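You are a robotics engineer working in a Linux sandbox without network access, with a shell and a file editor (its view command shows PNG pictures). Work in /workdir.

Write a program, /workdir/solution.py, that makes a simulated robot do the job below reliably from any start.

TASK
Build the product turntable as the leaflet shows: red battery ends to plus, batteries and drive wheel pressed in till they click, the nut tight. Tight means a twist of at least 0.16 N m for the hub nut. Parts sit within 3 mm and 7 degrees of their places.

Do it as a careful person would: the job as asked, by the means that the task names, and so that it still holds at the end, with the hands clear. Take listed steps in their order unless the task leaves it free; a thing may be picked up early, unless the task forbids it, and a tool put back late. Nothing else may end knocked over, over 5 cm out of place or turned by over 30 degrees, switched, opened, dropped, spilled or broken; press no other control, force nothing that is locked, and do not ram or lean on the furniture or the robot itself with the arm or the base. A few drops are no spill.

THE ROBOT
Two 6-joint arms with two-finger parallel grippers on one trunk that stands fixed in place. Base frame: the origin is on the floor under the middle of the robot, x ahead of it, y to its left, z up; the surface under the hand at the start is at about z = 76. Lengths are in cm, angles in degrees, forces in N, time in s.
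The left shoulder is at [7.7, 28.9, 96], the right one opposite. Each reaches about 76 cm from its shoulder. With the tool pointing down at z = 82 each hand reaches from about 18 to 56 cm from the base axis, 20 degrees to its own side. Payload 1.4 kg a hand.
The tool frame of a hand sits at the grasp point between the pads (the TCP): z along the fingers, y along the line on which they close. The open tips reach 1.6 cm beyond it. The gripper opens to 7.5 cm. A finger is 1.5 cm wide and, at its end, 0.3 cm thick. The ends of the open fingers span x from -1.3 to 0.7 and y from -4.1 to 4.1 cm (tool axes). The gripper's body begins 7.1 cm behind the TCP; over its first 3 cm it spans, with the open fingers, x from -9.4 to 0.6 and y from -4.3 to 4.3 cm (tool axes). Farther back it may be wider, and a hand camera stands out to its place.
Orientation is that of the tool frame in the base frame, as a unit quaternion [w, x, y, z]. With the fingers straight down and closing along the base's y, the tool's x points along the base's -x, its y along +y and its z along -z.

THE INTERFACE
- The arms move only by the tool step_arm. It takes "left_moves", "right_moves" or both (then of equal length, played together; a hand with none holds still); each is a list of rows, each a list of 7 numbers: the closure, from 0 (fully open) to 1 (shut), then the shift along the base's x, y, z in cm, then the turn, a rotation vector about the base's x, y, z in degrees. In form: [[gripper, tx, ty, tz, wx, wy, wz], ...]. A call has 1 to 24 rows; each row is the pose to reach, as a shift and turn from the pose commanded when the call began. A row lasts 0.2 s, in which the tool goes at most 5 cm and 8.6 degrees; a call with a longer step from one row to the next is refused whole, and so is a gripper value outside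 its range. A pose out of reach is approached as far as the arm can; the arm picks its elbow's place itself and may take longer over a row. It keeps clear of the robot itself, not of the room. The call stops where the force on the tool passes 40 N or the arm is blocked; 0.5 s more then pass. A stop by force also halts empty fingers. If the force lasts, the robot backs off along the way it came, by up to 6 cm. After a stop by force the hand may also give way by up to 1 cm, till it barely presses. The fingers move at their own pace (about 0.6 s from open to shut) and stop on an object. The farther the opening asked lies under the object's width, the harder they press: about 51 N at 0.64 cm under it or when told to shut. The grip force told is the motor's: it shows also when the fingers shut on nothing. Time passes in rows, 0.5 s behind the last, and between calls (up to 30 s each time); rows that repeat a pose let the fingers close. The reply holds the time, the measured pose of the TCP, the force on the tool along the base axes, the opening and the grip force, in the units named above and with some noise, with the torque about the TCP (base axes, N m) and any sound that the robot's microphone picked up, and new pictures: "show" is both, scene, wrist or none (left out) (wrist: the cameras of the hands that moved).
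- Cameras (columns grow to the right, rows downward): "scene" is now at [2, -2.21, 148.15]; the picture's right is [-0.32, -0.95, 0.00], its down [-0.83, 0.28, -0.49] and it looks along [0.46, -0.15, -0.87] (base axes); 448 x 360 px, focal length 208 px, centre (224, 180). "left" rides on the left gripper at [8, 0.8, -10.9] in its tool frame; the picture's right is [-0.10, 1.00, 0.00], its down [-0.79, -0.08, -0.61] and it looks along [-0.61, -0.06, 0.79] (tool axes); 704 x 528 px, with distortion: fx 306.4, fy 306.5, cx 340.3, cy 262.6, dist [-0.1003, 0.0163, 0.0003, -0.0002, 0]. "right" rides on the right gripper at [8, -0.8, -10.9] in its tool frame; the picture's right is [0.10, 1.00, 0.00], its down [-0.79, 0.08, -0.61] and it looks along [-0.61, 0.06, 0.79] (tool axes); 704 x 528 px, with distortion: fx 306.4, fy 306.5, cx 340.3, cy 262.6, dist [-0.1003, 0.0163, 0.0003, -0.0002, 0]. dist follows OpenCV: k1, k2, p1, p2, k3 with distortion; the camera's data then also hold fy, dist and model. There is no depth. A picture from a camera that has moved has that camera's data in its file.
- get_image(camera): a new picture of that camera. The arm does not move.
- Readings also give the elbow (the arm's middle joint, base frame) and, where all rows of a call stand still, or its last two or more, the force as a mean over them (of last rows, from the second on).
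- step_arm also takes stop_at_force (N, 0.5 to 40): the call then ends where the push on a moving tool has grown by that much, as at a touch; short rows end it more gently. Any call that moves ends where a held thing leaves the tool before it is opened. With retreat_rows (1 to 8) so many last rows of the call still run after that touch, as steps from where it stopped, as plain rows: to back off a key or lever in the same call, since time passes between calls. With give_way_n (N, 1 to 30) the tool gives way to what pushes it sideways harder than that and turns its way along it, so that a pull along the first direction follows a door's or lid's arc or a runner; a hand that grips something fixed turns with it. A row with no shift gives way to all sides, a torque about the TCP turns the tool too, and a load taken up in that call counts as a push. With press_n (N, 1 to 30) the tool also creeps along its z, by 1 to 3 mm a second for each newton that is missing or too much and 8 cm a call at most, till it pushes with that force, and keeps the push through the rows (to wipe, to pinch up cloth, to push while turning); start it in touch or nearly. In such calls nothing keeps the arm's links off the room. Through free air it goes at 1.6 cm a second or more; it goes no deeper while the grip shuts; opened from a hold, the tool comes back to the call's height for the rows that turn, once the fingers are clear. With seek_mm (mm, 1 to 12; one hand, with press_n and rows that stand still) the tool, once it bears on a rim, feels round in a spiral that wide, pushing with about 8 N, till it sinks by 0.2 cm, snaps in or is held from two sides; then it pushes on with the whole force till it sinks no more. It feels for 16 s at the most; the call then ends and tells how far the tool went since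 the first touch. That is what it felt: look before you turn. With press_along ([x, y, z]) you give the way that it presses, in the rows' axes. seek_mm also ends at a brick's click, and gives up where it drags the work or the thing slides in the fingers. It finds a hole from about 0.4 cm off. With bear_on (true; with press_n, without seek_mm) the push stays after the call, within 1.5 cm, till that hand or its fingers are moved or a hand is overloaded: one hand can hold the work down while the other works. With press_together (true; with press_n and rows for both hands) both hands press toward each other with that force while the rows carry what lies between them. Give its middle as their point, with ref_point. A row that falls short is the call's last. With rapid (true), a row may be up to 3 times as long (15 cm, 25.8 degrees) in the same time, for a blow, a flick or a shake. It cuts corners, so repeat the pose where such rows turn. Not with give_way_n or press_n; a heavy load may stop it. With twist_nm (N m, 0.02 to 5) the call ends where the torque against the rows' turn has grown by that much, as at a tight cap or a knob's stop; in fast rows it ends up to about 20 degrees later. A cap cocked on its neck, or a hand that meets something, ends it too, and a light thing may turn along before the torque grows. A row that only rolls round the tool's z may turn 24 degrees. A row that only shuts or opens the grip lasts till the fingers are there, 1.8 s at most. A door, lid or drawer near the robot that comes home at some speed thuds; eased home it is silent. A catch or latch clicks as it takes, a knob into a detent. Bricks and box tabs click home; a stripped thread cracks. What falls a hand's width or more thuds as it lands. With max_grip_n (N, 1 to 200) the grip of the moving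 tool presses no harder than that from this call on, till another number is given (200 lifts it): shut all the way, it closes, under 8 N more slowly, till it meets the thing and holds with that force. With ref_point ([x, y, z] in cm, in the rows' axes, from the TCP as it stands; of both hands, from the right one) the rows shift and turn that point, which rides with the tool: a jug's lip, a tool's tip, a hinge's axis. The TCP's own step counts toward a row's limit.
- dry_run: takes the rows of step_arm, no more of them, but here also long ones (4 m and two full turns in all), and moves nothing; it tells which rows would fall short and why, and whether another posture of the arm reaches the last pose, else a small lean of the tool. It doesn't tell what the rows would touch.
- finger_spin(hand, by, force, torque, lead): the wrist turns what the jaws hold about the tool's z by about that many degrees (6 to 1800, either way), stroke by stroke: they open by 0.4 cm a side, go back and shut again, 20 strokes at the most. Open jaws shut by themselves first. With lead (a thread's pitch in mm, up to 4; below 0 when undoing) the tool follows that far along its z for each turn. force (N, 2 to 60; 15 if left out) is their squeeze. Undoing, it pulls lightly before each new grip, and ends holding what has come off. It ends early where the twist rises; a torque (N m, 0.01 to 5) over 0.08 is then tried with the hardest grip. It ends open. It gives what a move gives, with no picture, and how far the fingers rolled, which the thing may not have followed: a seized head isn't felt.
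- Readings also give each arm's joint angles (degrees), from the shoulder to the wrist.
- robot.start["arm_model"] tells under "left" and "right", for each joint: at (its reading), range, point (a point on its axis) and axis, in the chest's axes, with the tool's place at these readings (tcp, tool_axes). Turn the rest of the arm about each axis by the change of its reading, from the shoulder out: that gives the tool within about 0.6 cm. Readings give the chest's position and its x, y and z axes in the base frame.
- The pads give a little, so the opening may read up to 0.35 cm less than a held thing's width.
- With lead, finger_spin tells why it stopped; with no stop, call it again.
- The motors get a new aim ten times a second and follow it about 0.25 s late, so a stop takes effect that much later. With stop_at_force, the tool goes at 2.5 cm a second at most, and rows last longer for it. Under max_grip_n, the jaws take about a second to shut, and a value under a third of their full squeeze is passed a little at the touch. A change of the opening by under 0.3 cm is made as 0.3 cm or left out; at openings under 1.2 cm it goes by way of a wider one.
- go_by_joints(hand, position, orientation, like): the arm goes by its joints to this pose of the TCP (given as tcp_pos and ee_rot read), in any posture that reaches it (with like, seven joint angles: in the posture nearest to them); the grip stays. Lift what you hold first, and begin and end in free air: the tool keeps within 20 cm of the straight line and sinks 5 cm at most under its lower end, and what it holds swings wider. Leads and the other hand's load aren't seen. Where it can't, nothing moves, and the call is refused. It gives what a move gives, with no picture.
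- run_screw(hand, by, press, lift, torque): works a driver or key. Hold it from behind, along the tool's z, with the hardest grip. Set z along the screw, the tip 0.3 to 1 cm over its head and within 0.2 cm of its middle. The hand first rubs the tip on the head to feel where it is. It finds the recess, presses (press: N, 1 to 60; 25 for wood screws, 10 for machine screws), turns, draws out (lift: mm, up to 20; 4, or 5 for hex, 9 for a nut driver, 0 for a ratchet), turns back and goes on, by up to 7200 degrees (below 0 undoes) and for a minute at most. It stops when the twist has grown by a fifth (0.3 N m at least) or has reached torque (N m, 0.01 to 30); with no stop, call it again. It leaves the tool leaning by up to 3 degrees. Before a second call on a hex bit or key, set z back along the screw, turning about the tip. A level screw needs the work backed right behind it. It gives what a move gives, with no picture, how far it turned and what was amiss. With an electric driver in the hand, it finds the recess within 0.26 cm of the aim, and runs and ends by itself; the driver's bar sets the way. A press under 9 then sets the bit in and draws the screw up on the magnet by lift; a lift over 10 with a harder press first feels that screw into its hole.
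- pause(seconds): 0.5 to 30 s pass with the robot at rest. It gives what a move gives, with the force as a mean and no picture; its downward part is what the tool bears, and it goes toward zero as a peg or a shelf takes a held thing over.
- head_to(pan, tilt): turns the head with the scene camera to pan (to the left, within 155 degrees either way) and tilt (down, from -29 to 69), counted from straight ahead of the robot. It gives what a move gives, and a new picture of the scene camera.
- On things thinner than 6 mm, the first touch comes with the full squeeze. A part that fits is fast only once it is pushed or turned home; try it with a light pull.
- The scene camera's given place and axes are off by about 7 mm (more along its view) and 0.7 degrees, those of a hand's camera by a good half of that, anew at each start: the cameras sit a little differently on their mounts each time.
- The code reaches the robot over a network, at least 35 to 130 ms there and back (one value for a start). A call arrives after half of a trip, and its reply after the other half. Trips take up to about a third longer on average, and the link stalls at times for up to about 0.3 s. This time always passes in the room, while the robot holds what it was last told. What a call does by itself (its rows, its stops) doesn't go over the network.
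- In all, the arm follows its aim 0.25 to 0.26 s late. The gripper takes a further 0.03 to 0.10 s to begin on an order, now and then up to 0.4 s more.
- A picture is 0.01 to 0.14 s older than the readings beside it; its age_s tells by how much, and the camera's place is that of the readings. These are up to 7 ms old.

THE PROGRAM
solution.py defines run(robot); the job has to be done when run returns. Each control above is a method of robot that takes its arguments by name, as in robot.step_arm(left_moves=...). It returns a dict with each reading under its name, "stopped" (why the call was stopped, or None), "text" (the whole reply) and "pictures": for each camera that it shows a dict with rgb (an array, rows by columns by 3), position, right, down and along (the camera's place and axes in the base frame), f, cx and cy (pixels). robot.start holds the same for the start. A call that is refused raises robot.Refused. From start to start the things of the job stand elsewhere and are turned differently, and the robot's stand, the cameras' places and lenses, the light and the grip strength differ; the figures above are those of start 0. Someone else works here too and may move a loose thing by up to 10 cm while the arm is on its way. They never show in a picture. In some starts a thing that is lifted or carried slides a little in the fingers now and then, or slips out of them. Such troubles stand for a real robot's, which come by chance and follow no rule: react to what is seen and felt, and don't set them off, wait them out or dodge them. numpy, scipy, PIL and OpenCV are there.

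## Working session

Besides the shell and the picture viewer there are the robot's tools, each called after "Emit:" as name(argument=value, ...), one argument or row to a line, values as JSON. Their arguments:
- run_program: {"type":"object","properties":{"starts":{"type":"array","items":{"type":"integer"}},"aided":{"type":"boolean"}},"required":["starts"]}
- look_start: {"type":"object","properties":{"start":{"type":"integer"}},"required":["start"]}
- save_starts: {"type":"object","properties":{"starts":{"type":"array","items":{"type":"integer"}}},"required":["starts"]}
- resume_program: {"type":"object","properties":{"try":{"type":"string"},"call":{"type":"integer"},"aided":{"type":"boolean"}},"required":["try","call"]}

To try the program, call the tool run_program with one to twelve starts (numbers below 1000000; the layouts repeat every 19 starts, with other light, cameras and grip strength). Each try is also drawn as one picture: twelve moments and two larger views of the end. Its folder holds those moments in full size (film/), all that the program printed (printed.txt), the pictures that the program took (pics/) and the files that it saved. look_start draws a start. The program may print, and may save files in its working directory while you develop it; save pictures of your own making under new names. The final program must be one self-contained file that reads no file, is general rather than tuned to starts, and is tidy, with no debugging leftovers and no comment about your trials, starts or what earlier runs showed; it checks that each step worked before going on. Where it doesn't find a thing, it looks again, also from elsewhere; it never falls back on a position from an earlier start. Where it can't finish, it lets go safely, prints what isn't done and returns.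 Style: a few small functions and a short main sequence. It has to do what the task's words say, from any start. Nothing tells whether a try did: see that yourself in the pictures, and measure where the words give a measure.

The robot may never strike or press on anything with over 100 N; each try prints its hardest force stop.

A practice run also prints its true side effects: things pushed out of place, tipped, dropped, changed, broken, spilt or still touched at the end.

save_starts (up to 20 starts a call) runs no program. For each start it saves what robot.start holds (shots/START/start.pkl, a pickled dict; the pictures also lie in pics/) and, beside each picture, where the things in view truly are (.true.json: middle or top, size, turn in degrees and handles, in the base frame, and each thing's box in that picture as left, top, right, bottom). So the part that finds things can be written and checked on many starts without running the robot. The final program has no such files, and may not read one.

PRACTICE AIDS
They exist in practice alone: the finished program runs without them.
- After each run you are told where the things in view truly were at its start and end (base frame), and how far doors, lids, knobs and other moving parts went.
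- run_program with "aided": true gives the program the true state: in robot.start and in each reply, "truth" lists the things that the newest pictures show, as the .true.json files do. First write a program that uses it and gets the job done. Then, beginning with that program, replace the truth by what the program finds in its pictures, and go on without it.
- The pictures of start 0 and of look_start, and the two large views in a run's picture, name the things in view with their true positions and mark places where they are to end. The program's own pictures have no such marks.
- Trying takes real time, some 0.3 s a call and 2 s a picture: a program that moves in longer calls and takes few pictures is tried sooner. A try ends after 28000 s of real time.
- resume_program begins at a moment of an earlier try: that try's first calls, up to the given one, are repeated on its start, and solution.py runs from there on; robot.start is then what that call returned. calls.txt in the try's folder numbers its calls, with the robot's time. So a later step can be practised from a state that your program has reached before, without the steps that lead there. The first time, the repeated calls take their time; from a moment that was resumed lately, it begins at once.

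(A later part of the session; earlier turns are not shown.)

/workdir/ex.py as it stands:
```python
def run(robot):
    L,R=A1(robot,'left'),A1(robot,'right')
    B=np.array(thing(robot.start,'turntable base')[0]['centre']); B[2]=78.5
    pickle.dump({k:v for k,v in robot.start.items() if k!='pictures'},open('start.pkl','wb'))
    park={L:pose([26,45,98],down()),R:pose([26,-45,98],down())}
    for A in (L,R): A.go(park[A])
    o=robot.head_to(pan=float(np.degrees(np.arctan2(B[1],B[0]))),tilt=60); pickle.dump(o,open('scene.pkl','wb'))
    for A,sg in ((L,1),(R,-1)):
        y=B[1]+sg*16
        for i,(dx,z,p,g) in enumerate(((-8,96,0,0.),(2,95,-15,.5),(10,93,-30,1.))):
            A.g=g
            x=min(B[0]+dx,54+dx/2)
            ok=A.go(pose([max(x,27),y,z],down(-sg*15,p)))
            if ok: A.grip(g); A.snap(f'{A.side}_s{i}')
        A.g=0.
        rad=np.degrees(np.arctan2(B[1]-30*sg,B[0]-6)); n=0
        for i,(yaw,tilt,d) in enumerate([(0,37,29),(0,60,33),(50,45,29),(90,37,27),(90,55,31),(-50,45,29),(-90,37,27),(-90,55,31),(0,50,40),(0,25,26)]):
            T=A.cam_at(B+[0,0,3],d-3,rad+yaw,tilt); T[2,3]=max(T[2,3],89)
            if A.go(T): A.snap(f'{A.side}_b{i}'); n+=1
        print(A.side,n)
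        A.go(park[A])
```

```bash
cd /workdir && ls && wc -l src/*.py lib1.py ex.py fitbase.py
```

```text
an1.py
an2.py
ba0.py
ex.py
fitbase.py
lib0.py
lib1.py
mont.py
pics
rect.py
runs
shots
solution.py
src
start0
t1.py
truth.py
v
   67 src/a_geom.py
  193 src/b_view.py
   54 src/c_chain.py
   43 lib1.py
   21 ex.py
   89 fitbase.py
  467 total
```

```bash
cd /workdir && cat src/a_geom.py src/b_view.py src/c_chain.py
```

```text
import cv2
import numpy as np
from numpy.linalg import inv, norm
from scipy.spatial.transform import Rotation

X, Y, Z = np.eye(3)


# ---------------------------------------------------------------- geometry

def unit(v):
    v = np.asarray(v, float)
    return v / (norm(v, axis=-1, keepdims=True) + 1e-12)


def rot(degrees):
    return cv2.Rodrigues(np.radians(np.asarray(degrees, float)))[0]


def rotvec(R):
    return np.degrees(Rotation.from_matrix(R[:3, :3]).as_rotvec())


def pose(p=(0, 0, 0), R=np.eye(3)):
    T = np.eye(4)
    T[:3, :3], T[:3, 3] = R, p
    return T


def apply(T, points):
    return np.asarray(points, float) @ T[:3, :3].T + T[:3, 3]


def moved(T, shift):
    return pose(T[:3, 3] + shift, T[:3, :3])


def nudged(T, step):
    """T shifted by step[:3] and turned by step[3:] in its own axes."""
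    return T @ pose(step[:3], rot(step[3:]))


def gap(A, B):
    """The step that nudges A onto B."""
    D = inv(A) @ B
    return np.r_[D[:3, 3], rotvec(D)]


def angle(a, b):
    return np.degrees(np.arccos(np.clip(unit(a) @ unit(b), -1, 1)))


def swing(a, b):
    """The smallest rotation that takes direction a to direction b."""
    axis = np.cross(a, b)
    if norm(axis) < 1e-9:
        axis = np.cross(a, [0.6, 0.64, 0.48])
    return rot(unit(axis) * angle(a, b))


def along(p, axis):
    """A pose at p whose z is the given axis."""
    return pose(p, swing(Z, unit(axis)))


def heading(degrees):
    return rot(Z * degrees)[:, 0]


# ---------------------------------------------------------------- pictures and edge fitting

LIGHT = np.array([0.33, 0.34, 0.33])
REDDER = np.array([0.7, -0.7, 0.0])
ANY = np.zeros(3)


class View:
    """One picture with its lens and the camera's pose T."""

    def __init__(self, picture):
        self.rgb = picture["rgb"]
        self.smooth = cv2.GaussianBlur(self.rgb.astype(np.float32), (0, 0), 0.6)
        axes = np.array([picture["right"], picture["down"], picture["along"]]).T
        self.T = pose(picture["position"], Rotation.from_matrix(axes).as_matrix())
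        self.f = np.array([picture["f"], picture.get("fy", picture["f"])])
        self.centre = np.array([picture["cx"], picture["cy"]])
        self.k = picture.get("dist", (0.0, 0.0))
        self.hidden = np.zeros(self.rgb.shape[:2], np.uint8)

    def _bulge(self, xy):
        r2 = np.minimum((xy ** 2).sum(-1, keepdims=True), 4.0)
        return 1 + self.k[0] * r2 + self.k[1] * r2 ** 2

    def pixels(self, in_camera):
        xy = in_camera[..., :2] / np.maximum(in_camera[..., 2:], 0.2)
        return xy * self._bulge(xy) * self.f + self.centre

    def project(self, points):
        return self.pixels(apply(inv(self.T), points))

    def rays(self, uv):
        xy = bent = (np.asarray(uv, float) - self.centre) / self.f
        for _ in range(8):
            xy = bent / self._bulge(xy)
        return unit(np.concatenate([xy, np.ones_like(xy[..., :1])], -1)) @ self.T[:3, :3].T

    def at_height(self, uv, z):
        ray, eye = self.rays(uv), self.T[:3, 3]
        return eye + ray * (z - eye[2]) / np.minimum(ray[..., 2:], -1e-3)

    def shows(self, uv, border=4):
        height, width = self.hidden.shape
        u, v = np.clip(np.rint(np.moveaxis(uv, -1, 0)), -1, 9999).astype(int)
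        inside = (u >= border) & (u < width - border) & (v >= border) & (v < height - border)
        return inside & (self.hidden[v.clip(0, height - 1), u.clip(0, width - 1)] == 0)

    def sample(self, uv, image=None):
        image = self.smooth if image is None else image
        flat = np.asarray(uv, np.float32).reshape(-1, 2)
        grid = np.resize(flat, (len(flat) // 512 + 1, 512, 2))
        values = cv2.remap(image, grid, None, cv2.INTER_LINEAR, borderMode=cv2.BORDER_REPLICATE)
        return values.reshape(-1, *image.shape[2:])[:len(flat)].reshape(*np.shape(uv)[:-1], *image.shape[2:])

    def hide(self, points, margin=3):
        hull = cv2.convexHull(np.rint(self.project(points).clip(-3000, 3000)).astype(np.int32))
        cv2.fillConvexPoly(self.hidden, hull, 1)
        cv2.polylines(self.hidden, [hull], True, 1, 2 * margin + 1)


def edge(points, tangent, inward, contrast):
    """Edge samples as rows of: point, tangent, way into the face, the face's colour against its outside."""
    return np.hstack(np.broadcast_arrays(np.atleast_2d(points), tangent, inward, contrast)).astype(float)


def line_edge(a, b, inward, contrast, step=0.2):
    a, b = np.asarray(a, float), np.asarray(b, float)
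    count = max(1, round(norm(b - a) / step) - 1)
    return edge(np.linspace(a, b, count + 2)[1:-1], unit(b - a), inward, contrast)


def circle_edge(centre, radius, contrast, step=0.25):
    turn = np.linspace(0, 2 * np.pi, max(12, int(2 * np.pi * radius / step)), endpoint=False)
    out = np.c_[np.cos(turn), np.sin(turn), 0 * turn]
    return edge(centre + radius * out, np.cross(Z, out), -out, contrast)


def rectangle_edge(x0, x1, y0, y1, z, contrast):
    return np.vstack([line_edge([x0, y0, z], [x1, y0, z], Y, contrast), line_edge([x0, y1, z], [x1, y1, z], -Y, contrast),
                      line_edge([x0, y0, z], [x0, y1, z], X, contrast), line_edge([x1, y0, z], [x1, y1, z], -X, contrast)])


def placed(T, edges):
    R = T[:3, :3].T
    return np.hstack([apply(T, edges[:, :3]), edges[:, 3:6] @ R, edges[:, 6:9] @ R, edges[:, 9:]])


def box(x0, x1, y0, y1, z0, z1, T=np.eye(4)):
    """A solid as (pose of its middle, half sizes, whether it is round about its z)."""
    low, high = np.array([x0, y0, z0]), np.array([x1, y1, z1])
    return T @ pose((low + high) / 2), abs(high - low) / 2, False


def drum(radius, z0, z1, T=np.eye(4)):
    return T @ pose(Z * (z0 + z1) / 2), np.array([radius, radius, (z1 - z0) / 2]), True


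def solids_at(T, solids):
    return [(T @ S, half, is_round) for S, half, is_round in solids]


def occluded(points, eye, solids):
    """Which points the solids hide from the eye."""
    result = np.zeros(len(points), bool)
    for T, half, is_round in solids:
        start = (points - T[:3, 3]) @ T[:3, :3]
        way = unit((eye - points) @ T[:3, :3]) + 1e-9
        ends = np.sort([(-half - start) / way, (half - start) / way], axis=0)
        near, far = ends[0].max(1), ends[1].min(1)
        if is_round:
            a, b = (way[:, :2] ** 2).sum(1), (way * start)[:, :2].sum(1)
            root = np.sqrt(np.maximum(b * b - a * ((start[:, :2] ** 2).sum(1) - half[0] ** 2), 0))
            near, far = np.maximum(near, (-b - root) / a), np.minimum(far, (-b + root) / a)
        result |= far > np.maximum(near, 0) + 0.1
    return result


def in_picture(view, T, edges):
    """Pixels of the edge samples, their inward normals, and which of them can be seen."""
    edges = placed(inv(view.T) @ T, edges)
    uv = view.pixels(edges[:, :3])
    tangent = unit(view.pixels(edges[:, :3] + 0.01 * edges[:, 3:6]) - uv)
    normal = tangent[:, ::-1] * [1, -1]
    normal *= np.sign(((view.pixels(edges[:, :3] + 0.01 * edges[:, 6:9]) - uv) * normal).sum(1))[:, None]
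    return uv, normal, view.shows(uv) & (edges[:, 2] > 2)


def edge_response(view, uv, normal, contrast, offsets):
    """How strongly each sample's edge shows at each offset along its normal."""
    spots = uv[:, None] + np.r_[offsets[0] - 1, offsets[0] - 0.5, offsets, offsets[-1] + 0.5, offsets[-1] + 1][:, None] * normal[:, None]
    side = (normal[:, ::-1] * [1, -1])[:, None]
    profile = sum(view.sample(spots + k * side) for k in (-1.2, 0, 1.2)) / 3
    rise = profile[:, 4:] - profile[:, :-4]
    return np.where(contrast.any(1)[:, None], (rise * contrast[:, None]).sum(2), norm(rise, axis=2) / 1.73)


def match_edges(view, T, edges, reach):
    """For the samples that show: their points, the pixels found, the normals and a weight."""
    uv, normal, seen = in_picture(view, T, edges)
    uv, normal, edges = uv[seen], normal[seen], edges[seen]
    offsets = np.arange(-reach, reach + 0.25, 0.5)
    response = edge_response(view, uv, normal, edges[:, 9:], offsets)
    before, here, after = response[:, :-2], response[:, 1:-1], response[:, 2:]
    peaks = np.where((here >= before) & (here > after) & (here > 3), here, 0)
    pick = np.arange(len(uv)), (np.sqrt(peaks) * np.exp(-0.5 * (offsets[1:-1] / reach) ** 2)).argmax(1)
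    curve = np.minimum(before[pick] - 2 * here[pick] + after[pick], -1e-6)
    shift = offsets[1:-1][pick[1]] + np.clip(0.25 * (before[pick] - after[pick]) / curve, -0.5, 0.5)
    return edges[:, :3], uv + shift[:, None] * normal, normal, peaks[pick] / (peaks[pick] + 10)


def fit_pose(views, model, T, slack, reaches=(6, 4, 3, 2, 2), prior=None):
    """Fit a model's edges to the pictures. slack: how far each part of the pose may leave the prior.
    Returns the pose and the share of the visible edge samples that lie on an edge of the picture."""
    prior, slack = T if prior is None else prior, np.asarray(slack, float)
    for reach in reaches:
        found = [(v, *match_edges(v, T, model(apply(inv(T), v.T[:3, 3])), reach)) for v in views]
        weight = np.concatenate([f[4] for f in found])
        if len(weight) < 8:
            return T, 0.0

        def misfit(T):
            return np.concatenate([((v.project(apply(T, p)) - uv) * n).sum(1) for v, p, uv, n, _ in found])

        for _ in range(3):
            error = misfit(T)
            J = np.array([misfit(nudged(T, s)) - error for s in np.eye(6) * 0.01]).T / 0.01
            w = weight / (1 + (error / (0.25 * reach)) ** 2)
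            step = np.linalg.solve(J.T * w @ J + np.diag(slack ** -2), gap(T, prior) / slack ** 2 - J.T @ (w * error))
            T = nudged(T, step)
    return T, float(np.mean((abs(misfit(T)) < 0.9) & (weight > 0.3)))


def best_shift(view, T, edges, reach):
    """The shift of the whole outline in the picture that lays it best on the picture's edges, and its score."""
    uv, normal, seen = in_picture(view, T, edges)
    keep = np.flatnonzero(seen)[::max(1, seen.sum() // 250)]
    if len(keep) < 8:
        return np.zeros(2), 0.0
    steps = np.arange(-reach, reach + 1, 2.0)
    shifts = np.stack(np.meshgrid(steps, steps), -1).reshape(-1, 1, 2)
    rise = view.sample(uv[keep] + shifts + 1.5 * normal[keep]) - view.sample(uv[keep] + shifts - 1.5 * normal[keep])
    contrast = edges[keep, 9:]
    response = np.where(contrast.any(1), (rise * contrast).sum(2), norm(rise, axis=2) / 1.73)
    score = (np.tanh(response / 25) * view.shows(uv[keep] + shifts)).mean(1)
    return shifts[score.argmax(), 0], score.max()


def slid(view, T, shift):
    """T turned about the camera so that it appears shifted by so many pixels."""
    eye, uv = view.T[:3, 3], view.project(T[:3, 3])
    return pose(eye, swing(view.rays(uv), view.rays(uv + shift))) @ pose(-eye) @ T


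# ---------------------------------------------------------------- the arms

class Chain:
    """Forward and inverse kinematics of one arm: a turn, three parallel pitches, a wrist yaw and a roll."""

    def __init__(self, start, side):
        model, chest = start["arm_model"][side], np.array(start["chest position"])
        self.rest, self.limits = np.array(model["at"])[JOINTS], np.array(model["range"])[JOINTS]
        self.points, self.axes = np.array(model["point"])[JOINTS] + chest, unit(np.array(model["axis"])[JOINTS])
        self.tool = pose(model["tcp"] + chest, Rotation.from_matrix(np.array(model["tool_axes"]).T).as_matrix())
        self.foot = self.points[0]
        wrist = self.points[5] + self.axes[5] * ((self.points[4] - self.points[5]) @ self.axes[5])
        self.wrist_in_tool = apply(inv(self.tool), wrist)
        self.axes_in_tool = self.axes @ self.tool[:3, :3]
        out = np.cross(self.axes[1], Z)
        self.bearing = np.arctan2(out[1], out[0])
        self.links = np.diff([0] + [p[2] + 1j * ((p - self.foot) @ out) for p in (*self.points[1:4], wrist)])
        self.yaw_axis = self.axes[4, 2] + 1j * (self.axes[4] @ out)
        self.hand = np.sign(self.axes[4] @ np.cross(self.axes[1], self.axes[5]))

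    def frames(self, q):
        T, result = np.eye(4), []
        for point, axis, turn in zip(self.points, self.axes, q - self.rest):
            R = rot(axis * turn)
            T = T @ pose(point - R @ point, R)
            result.append(T)
        return result

    def forward(self, q):
        return self.frames(q)[-1] @ self.tool

    def inverse(self, T):
        """Joint angles for a tool pose, and how many degrees they stay off the limits and off a stretched elbow."""
        wrist = apply(T, self.wrist_in_tool) - self.foot * [1, 1, 0]
        out, roll_axis = unit(wrist * [1, 1, 0]), T[:3, :3] @ self.axes_in_tool[5]
        across = np.cross(Z, out)
        yaw_axis = self.hand * unit(np.cross(across, roll_axis))
        pitch = np.angle((yaw_axis[2] + 1j * (yaw_axis @ out)) / self.yaw_axis)
        shoulder, upper, fore, hand = self.links
        span = wrist[2] + 1j * (wrist @ out) - hand * np.exp(1j * pitch) - shoulder
        cosine = (abs(span) ** 2 - abs(upper) ** 2 - abs(fore) ** 2) / (2 * abs(upper * fore))
        bend = np.arccos(np.clip(cosine, -1, 1))
        elbow = bend - np.angle(fore / upper)
        lift = np.angle(span / (upper + fore * np.exp(1j * elbow)))
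        turn = np.angle(np.exp(1j * (np.arctan2(out[1], out[0]) - self.bearing))) * self.axes[0, 2]
        yaw = -self.hand * (np.arcsin(roll_axis @ across) - np.arcsin(self.axes[5] @ self.axes[1]))
        carried = T[:3, :3] @ self.axes_in_tool[4]
        roll = np.arctan2(np.cross(yaw_axis, carried) @ roll_axis, yaw_axis @ carried)
        q = self.rest + np.degrees([turn, lift, elbow, pitch - lift - elbow, yaw, roll])
        q[5] = (q[5] + 180) % 360 - 180
        room = min((q - self.limits[:, 0]).min(), (self.limits[:, 1] - q).min(), np.degrees(bend) - 14)
        return q, room
```

```bash
cd /workdir && cat lib1.py ex.py fitbase.py truth.py mont.py
```

```text
import pickle
JOINTS=[0,1,3,4,5,6]
np.set_printoptions(suppress=True,precision=2,linewidth=170)
DOWN=np.diag([-1.,1.,-1.])
def down(yaw=0,pitch=0): return rot([0,0,yaw])@rot([0,pitch,0])@DOWN
class A1:
    def __init__(s,robot,side):
        s.r=robot; s.side=side; s.C=Chain(robot.start,side); s.g=0.; s.take(robot.start); s.aim=s.T
    def take(s,o):
        s.o=o; q=o[s.side+'_ee_rot']; s.T=pose(o[s.side+'_tcp_pos'],Rotation.from_quat([*q[1:],q[0]]).as_matrix()); s.q=np.array(o[s.side+'_joint angles'])[JOINTS]
        s.F=np.array(o[s.side+'_ft_force']); s.w=o[s.side+'_width']
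    def rows(s,Ts): return [[float(x) for x in (s.g,*(T[:3,3]-s.aim[:3,3]),*rotvec(T[:3,:3]@s.aim[:3,:3].T))] for T in Ts]
    def play(s,Ts,**k):
        for i in range(0,len(Ts),20):
            o=s.r.step_arm(**{s.side+'_moves':s.rows(Ts[i:i+20])},**k); s.take(o)
            if o['stopped'] or 'out of reach' in o['text']:
                s.aim=s.T; print('STOP',o['stopped'],[l for l in o['text'].split('\n') if 'reach' in l]); return False
            s.aim=Ts[i:i+20][-1]
        return True
    def go(s,T,**k):
        q1,m=s.C.inverse(T); q0,_=s.C.inverse(s.aim)
        if m<4: return False
        n=1
        while True:
            Ts=[s.C.forward(q0+(q1-q0)*i/n) for i in range(n+1)]
            G=np.array([gap(a,b) for a,b in zip(Ts,Ts[1:])])
            if norm(G[:,:3],axis=1).max()<3.5 and norm(G[:,3:],axis=1).max()<8: break
            n+=1
        if 'short' in s.r.dry_run(**{s.side+'_moves':s.rows([T])})['text']: return False
        return s.play(Ts[1:]+[T],**k)
    def line(s,T,step=1.,hold=0,**k):
        g=gap(s.aim,T); n=int(np.ceil(max(norm(g[:3])/step,norm(g[3:])/6,1)))
        return s.play([nudged(s.aim,g*(i+1)/n) for i in range(n)]+[T]*hold,**k)
    def grip(s,g,**k):
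        s.g=g; return s.play([s.aim]*2,**k)
    def snap(s,name):
        o=s.r.get_image(camera=s.side)
        pickle.dump(dict(pic=o['pictures'][s.side],q=s.q,T=s.T,w=s.w,side=s.side,truth=o.get('truth')),open(name+'.pkl','wb'))
        return o
    def cam_at(s,target,dist,yaw,tilt):
        R=down(yaw,37.6-tilt); sg=1 if s.side=='left' else -1
        return pose(np.array(target)-R@np.array([-.61,-.06*sg,.79])*dist-R@np.array([8,.8*sg,-10.9]),R)
def thing(o,name): return [t for t in o['truth'] if t['name']==name]
def run(robot):
    L,R=A1(robot,'left'),A1(robot,'right')
    B=np.array(thing(robot.start,'turntable base')[0]['centre']); B[2]=78.5
    pickle.dump({k:v for k,v in robot.start.items() if k!='pictures'},open('start.pkl','wb'))
    park={L:pose([26,45,98],down()),R:pose([26,-45,98],down())}
    for A in (L,R): A.go(park[A])
    o=robot.head_to(pan=float(np.degrees(np.arctan2(B[1],B[0]))),tilt=60); pickle.dump(o,open('scene.pkl','wb'))
    for A,sg in ((L,1),(R,-1)):
        y=B[1]+sg*16
        for i,(dx,z,p,g) in enumerate(((-8,96,0,0.),(2,95,-15,.5),(10,93,-30,1.))):
            A.g=g
            x=min(B[0]+dx,54+dx/2)
            ok=A.go(pose([max(x,27),y,z],down(-sg*15,p)))
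            if ok: A.grip(g); A.snap(f'{A.side}_s{i}')
        A.g=0.
        rad=np.degrees(np.arctan2(B[1]-30*sg,B[0]-6)); n=0
        for i,(yaw,tilt,d) in enumerate([(0,37,29),(0,60,33),(50,45,29),(90,37,27),(90,55,31),(-50,45,29),(-90,37,27),(-90,55,31),(0,50,40),(0,25,26)]):
            T=A.cam_at(B+[0,0,3],d-3,rad+yaw,tilt); T[2,3]=max(T[2,3],89)
            if A.go(T): A.snap(f'{A.side}_b{i}'); n+=1
        print(A.side,n)
        A.go(park[A])
import pickle,sys,glob
exec(open('src/a_geom.py').read()+open('src/b_view.py').read())
from scipy.optimize import least_squares
np.set_printoptions(suppress=True,precision=2,linewidth=150)
G=dict(Ro=8.5,Ri=8.11,hr=2.0,bx=-1.19,by=2.71,lz=1.23,ll=2.3,lw=.56,red=.73,redw=.51,e0=2.6,e1=2.92,ew=.61,ez=2.4,cx0=1.5,cx1=2.11,cy0=.75,cy1=1.06,cz=1.94,mx=5.98,mi=1.27,mo=1.6,mz=1.69,pr=6.02,pl=1.32,pw=1.37,pi=1.13,pz=3.47,pe=1.06,pez=2.92,pfz=2.5,pa=62.,pb=62.,pr2=6.02,st=7.9,sr=.3)
def solids(g):
    s=[drum(.6,0,6.3),drum(.42,0,7.7)]
    for y in (g['by'],-g['by']):
        T=pose([g['bx'],y,0])
        for a in (1,-1):
            s.append(box(a*g['e0'],a*g['e1'],-g['ew'],g['ew'],0,g['ez'],T))
            for b in (1,-1): s.append(box(a*g['cx0'],a*g['cx1'],b*g['cy0'],b*g['cy1'],0,g['cz'],T))
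    for t,t2,pr in ((g['pa'],g['pb'],g['pr2']),(180,180,g['pr']),(-g['pa'],-g['pb'],g['pr2'])):
        T=pose(heading(t)*pr,rot(Z*t2))
        s.append(box(-g['pl'],g['pl'],-g['pw'],g['pw'],0,g['pfz'],T))
        for a in (1,-1):
            s.append(box(-g['pl'],g['pl'],a*g['pi'],a*g['pw'],0,g['pz'],T))
            s.append(box(a*g['pe'],a*g['pl'],-g['pi'],g['pi'],0,g['pez'],T))
    return s
def le(a,b,inw,c,n):
    a,b=np.array(a,float),np.array(b,float); return edge(np.linspace(a,b,n+2)[1:-1],unit(b-a),inw,c)
def ce(c,r,con,n): return circle_edge(np.array(c),r,con,2*np.pi*r/(n+.5))
def re(x0,x1,y0,y1,z,c,nx,ny):
    return [le([x0,y0,z],[x1,y0,z],Y,c,nx),le([x0,y1,z],[x1,y1,z],-Y,c,nx),le([x0,y0,z],[x0,y1,z],X,c,ny),le([x1,y0,z],[x1,y1,z],-X,c,ny)]
def edges(g):
    E=[ce([0,0,g['hr']],g['Ro'],-LIGHT,150),ce([0,0,g['hr']],g['Ri'],-LIGHT,150),ce([g['mx'],0,g['mz']],g['mi'],-LIGHT,36),ce([g['mx'],0,g['mz']],g['mo'],LIGHT,40)]
    for y in (g['by'],-g['by']):
        T=pose([g['bx'],y,0]); e=[]
        z=g['lz']
        for b in (1,-1):
            e+=[le([-g['ll'],b*g['lw'],z],[g['red'],b*g['lw'],z],-b*Y,LIGHT,14),le([g['ll'],b*g['redw'],z],[g['red'],b*g['redw'],z],-b*Y,REDDER,6)]
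        e+=[le([-g['ll'],-g['lw'],z],[-g['ll'],g['lw'],z],X,LIGHT,4),le([g['red'],-g['lw'],z],[g['red'],g['lw'],z],X,REDDER,4),le([g['ll'],-g['lw'],z],[g['ll'],g['lw'],z],-X,REDDER,4)]
        for a in (1,-1):
            e+=re(*sorted([a*g['e0'],a*g['e1']]),-g['ew'],g['ew'],g['ez'],LIGHT,1,4)
            for b in (1,-1): e+=re(*sorted([a*g['cx0'],a*g['cx1']]),*sorted([b*g['cy0'],b*g['cy1']]),g['cz'],LIGHT,2,1)
        E.append(placed(T,np.vstack(e)))
    for t,t2,pr in ((g['pa'],g['pb'],g['pr2']),(180,180,g['pr']),(-g['pa'],-g['pb'],g['pr2'])):
        T=pose(heading(t)*pr,rot(Z*t2)); e=[]
        for a in (1,-1):
            e+=re(-g['pl'],g['pl'],*sorted([a*g['pi'],a*g['pw']]),g['pz'],LIGHT,10,1)
            e+=re(*sorted([a*g['pe'],a*g['pl']]),-g['pi'],g['pi'],g['pez'],LIGHT,1,7)[2:]
        E.append(placed(T,np.vstack(e)))
    E.append(ce([0,0,g['st']],g['sr'],ANY,12))
    return np.vstack(E)
def vis(g,eye):
    E=edges(g); ok=~occluded(E[:,:3],eye,solids(g))
    ok[:150]&=((eye-E[:150,:3])*E[:150,6:9]).sum(1)>0
    return ok
def draw(v,T,E,f=4,pad=15,gam=.6):
    uv,n,seen=in_picture(v,T,E); uv=uv[seen]
    x0,y0=np.maximum(uv.min(0).astype(int)-pad,0); x1,y1=uv.max(0).astype(int)+pad
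    im=cv2.resize((255*(v.rgb[y0:y1,x0:x1,::-1]/255.)**gam).astype(np.uint8),None,fx=f,fy=f,interpolation=cv2.INTER_CUBIC)
    for p in (uv-[x0,y0]+.5)*f: cv2.circle(im,(int(p[0]),int(p[1])),1,(0,255,0),-1)
    return im
def tile(ims,cols):
    h=max(i.shape[0] for i in ims); w=max(i.shape[1] for i in ims)
    ims=[cv2.copyMakeBorder(i,0,h-i.shape[0],0,w-i.shape[1],0) for i in ims]
    while len(ims)%cols: ims.append(ims[0]*0)
    return np.vstack([np.hstack(ims[i:i+cols]) for i in range(0,len(ims),cols)])
if __name__=='__main__':
    V=[];Ts=[]
    B=pose([34.5,2.7,76.8],rot(Z*-91))
    for f in sorted(glob.glob('runs/004_start16/b*[0-9].pkl')):
        v=View(pickle.load(open(f,'rb'))['pictures']['left'])
        cv2.fillPoly(v.hidden,[np.array([[262,217],[272,235],[272,400],[430,400],[418,205],[430,205],[590,370],[500,528],[220,528],[120,360]])],1)
        mod=lambda eye: edges(G)[vis(G,eye)]
        sh,sc=best_shift(v,B,mod(apply(inv(B),v.T[:3,3])),24)
        T,q=fit_pose([v],mod,slid(v,B,sh),[1,1,1,3,3,3])
        print(f[-7:],sh,round(sc,2),round(q,2),gap(B,T)); V.append(v); Ts.append(T)
    keys=[k for k in G if k not in('Ro','pfz','hr')]
    for it,reach in enumerate((3,3,2,2)):
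        M=[]
        for v,T in zip(V,Ts):
            E=edges(G); ok=vis(G,apply(inv(T),v.T[:3,3])); idx=np.flatnonzero(ok); idx=idx[in_picture(v,T,E[idx])[2]]
            M.append((idx,*match_edges(v,T,E[idx],reach)[1:]))
        def res(x):
            g=dict(G,**dict(zip(keys,x))); E=edges(g); o=[]
            for i,(v,T,(idx,uv,n,w)) in enumerate(zip(V,Ts,M)):
                e=x[len(keys)+6*i:][:6]
                o.append(((v.project(apply(nudged(T,e),E[idx,:3]))-uv)*n).sum(1)*np.sqrt(w))
            return np.concatenate(o)
        x=np.r_[[G[k] for k in keys],np.zeros(6*len(V))]
        s=least_squares(res,x,loss='cauchy',f_scale=.4,max_nfev=12,diff_step=None)
        G.update(zip(keys,s.x)); Ts=[nudged(T,s.x[len(keys)+6*i:][:6]) for i,T in enumerate(Ts)]
        print(np.median(abs(s.fun)),{k:round(float(v),2) for k,v in G.items()})
    for v,T in zip(V,Ts):
        C=B@inv(T)@v.T; tcp=np.array([0,-1,13.5]); print(apply(C,tcp)-apply(v.T,tcp),rotvec(C[:3,:3]@v.T[:3,:3].T))
    pickle.dump((G,Ts),open('v/base.pkl','wb'))
    cv2.imwrite('v/m.png',tile([draw(V[i],Ts[i],edges(G)[vis(G,apply(inv(Ts[i]),V[i].T[:3,3]))]) for i in (12,9)],2))
import json,glob
def things(s):
    out=[]
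    for c in ['scene','left','right']:
        for t in json.load(open(f'shots/{s}/pics/000_{c}.true.json'))['things']:
            if not any(o['name']==t['name'] and o['centre']==t['centre'] for o in out): out.append(t)
    return out
if __name__=='__main__':
    import pickle
    for s in range(19):
        d=pickle.load(open(f'shots/{s}/start.pkl','rb'))
        print('---',s,d['left_tcp_pos'],d['right_tcp_pos'],d['head pan, tilt'],d['pictures']['scene']['f'],d['pictures']['left']['f'],d['pictures']['right']['f'],d['chest position'])
        for t in sorted(things(s),key=lambda t:t['name']):
            if t['name'] in('mobile phone','table tripod','demonstration ear block'): continue
            print('  ',t['name'][:12],t['centre'],t.get('yaw'),t.get('tilt'),t.get('foot_top_z'), t['size'] if s<2 else '')
import sys,cv2,numpy as np
# usage: mont.py out cols scale files...  (pictures are turned upright)
out,cols,sc=sys.argv[1],int(sys.argv[2]),float(sys.argv[3])
ims=[]
for f in sys.argv[4:]:
    im=cv2.imread(f)
    im=cv2.resize(im,None,fx=sc,fy=sc,interpolation=cv2.INTER_CUBIC if sc>1 else cv2.INTER_AREA)
    cv2.putText(im,f.split('/')[-1],(5,18),0,.6,(0,255,255),2); ims.append(im)
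h=max(i.shape[0] for i in ims); w=max(i.shape[1] for i in ims)
ims=[cv2.copyMakeBorder(i,0,h-i.shape[0],0,w-i.shape[1],0) for i in ims]
while len(ims)%cols: ims.append(ims[0]*0)
cv2.imwrite(out,np.vstack([np.hstack(ims[i:i+cols]) for i in range(0,len(ims),cols)]))
```

View /workdir/start0/pics/000_scene.png

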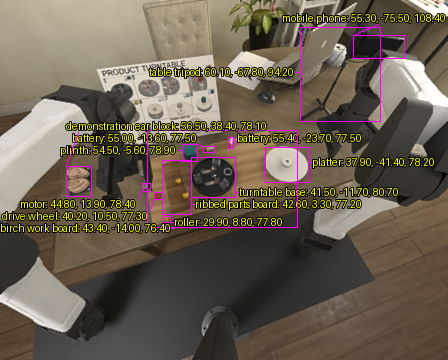

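```bash
cd /workdir && ls runs runs/008_start16 runs/008_start16/pics && python mont.py v/m.png 3 0.7 $(ls runs/008_start0/pics/*.png | head -12)
```

```text
runs:
002_start6
003_start6
004_start16
005_start16
006_start16
007_start16
008_start0
008_start1
008_start10
008_start12
008_start16
008_start3

runs/008_start16:
calls.txt
film
film.png
left_b0.pkl
left_b1.pkl
left_b2.pkl
left_b3.pkl
left_b4.pkl
left_b5.pkl
left_b6.pkl
left_b7.pkl
left_b8.pkl
left_b9.pkl
left_s0.pkl
left_s1.pkl
left_s2.pkl
pics
printed.txt
right_b0.pkl
right_b1.pkl
right_b2.pkl
right_b3.pkl
right_b4.pkl
right_b5.pkl
right_b6.pkl
right_b7.pkl
right_b8.pkl
right_s0.pkl
right_s1.pkl
right_s2.pkl
scene.pkl
solution.py
start.pkl

runs/008_start16/pics:
000_left.json
000_left.png
000_right.json
000_right.png
000_scene.json
000_scene.png
006_scene.json
006_scene.png
010_left.json
010_left.png
015_left.json
015_left.png
019_left.json
019_left.png
023_left.json
023_left.png
026_left.json
026_left.png
029_left.json
029_left.png
033_left.json
033_left.png
036_left.json
036_left.png
040_left.json
040_left.png
043_left.json
043_left.png
046_left.json
046_left.png
050_left.json
050_left.png
053_left.json
053_left.png
060_right.json
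060_right.png
065_right.json
065_right.png
069_right.json
069_right.png
073_right.json
073_right.png
076_right.json
076_right.png
079_right.json
079_right.png
083_right.json
083_right.png
086_right.json
086_right.png
090_right.json
090_right.png
093_right.json
093_right.png
096_right.json
096_right.png
100_right.json
100_right.png
```

```bash
cd /workdir && python mont.py v/m.png 3 0.9 runs/008_start3/pics/0{10,15,19}_left.png $(ls runs/008_start3/pics/*right.png | sed -n 2,4p); ls runs/008_start3/pics/*png
```

```text
runs/008_start3/pics/000_left.png
runs/008_start3/pics/000_right.png
runs/008_start3/pics/000_scene.png
runs/008_start3/pics/006_scene.png
runs/008_start3/pics/011_left.png
runs/008_start3/pics/015_left.png
runs/008_start3/pics/018_left.png
runs/008_start3/pics/022_left.png
runs/008_start3/pics/029_right.png
runs/008_start3/pics/033_right.png
runs/008_start3/pics/038_right.png
runs/008_start3/pics/041_right.png
runs/008_start3/pics/044_right.png
runs/008_start3/pics/048_right.png
runs/008_start3/pics/051_right.png
runs/008_start3/pics/055_right.png
runs/008_start3/pics/058_right.png
runs/008_start3/pics/062_right.png
runs/008_start3/pics/065_right.png
runs/008_start3/pics/068_right.png
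runs/008_start3/pics/072_right.png[ WARN:0@0.015] global loadsave.cpp:275 findDecoder imread_('runs/008_start3/pics/010_left.png'): can't open/read file: check file path/integrity
Traceback (most recent call last):
  File "/workdir/mont.py", line 7, in <module>
    im=cv2.resize(im,None,fx=sc,fy=sc,interpolation=cv2.INTER_CUBIC if sc>1 else cv2.INTER_AREA)
cv2.error: OpenCV(4.12.0) /io/opencv/modules/imgproc/src/resize.cpp:4208: error: (-215:Assertion failed) !ssize.empty() in function 'resize'
```

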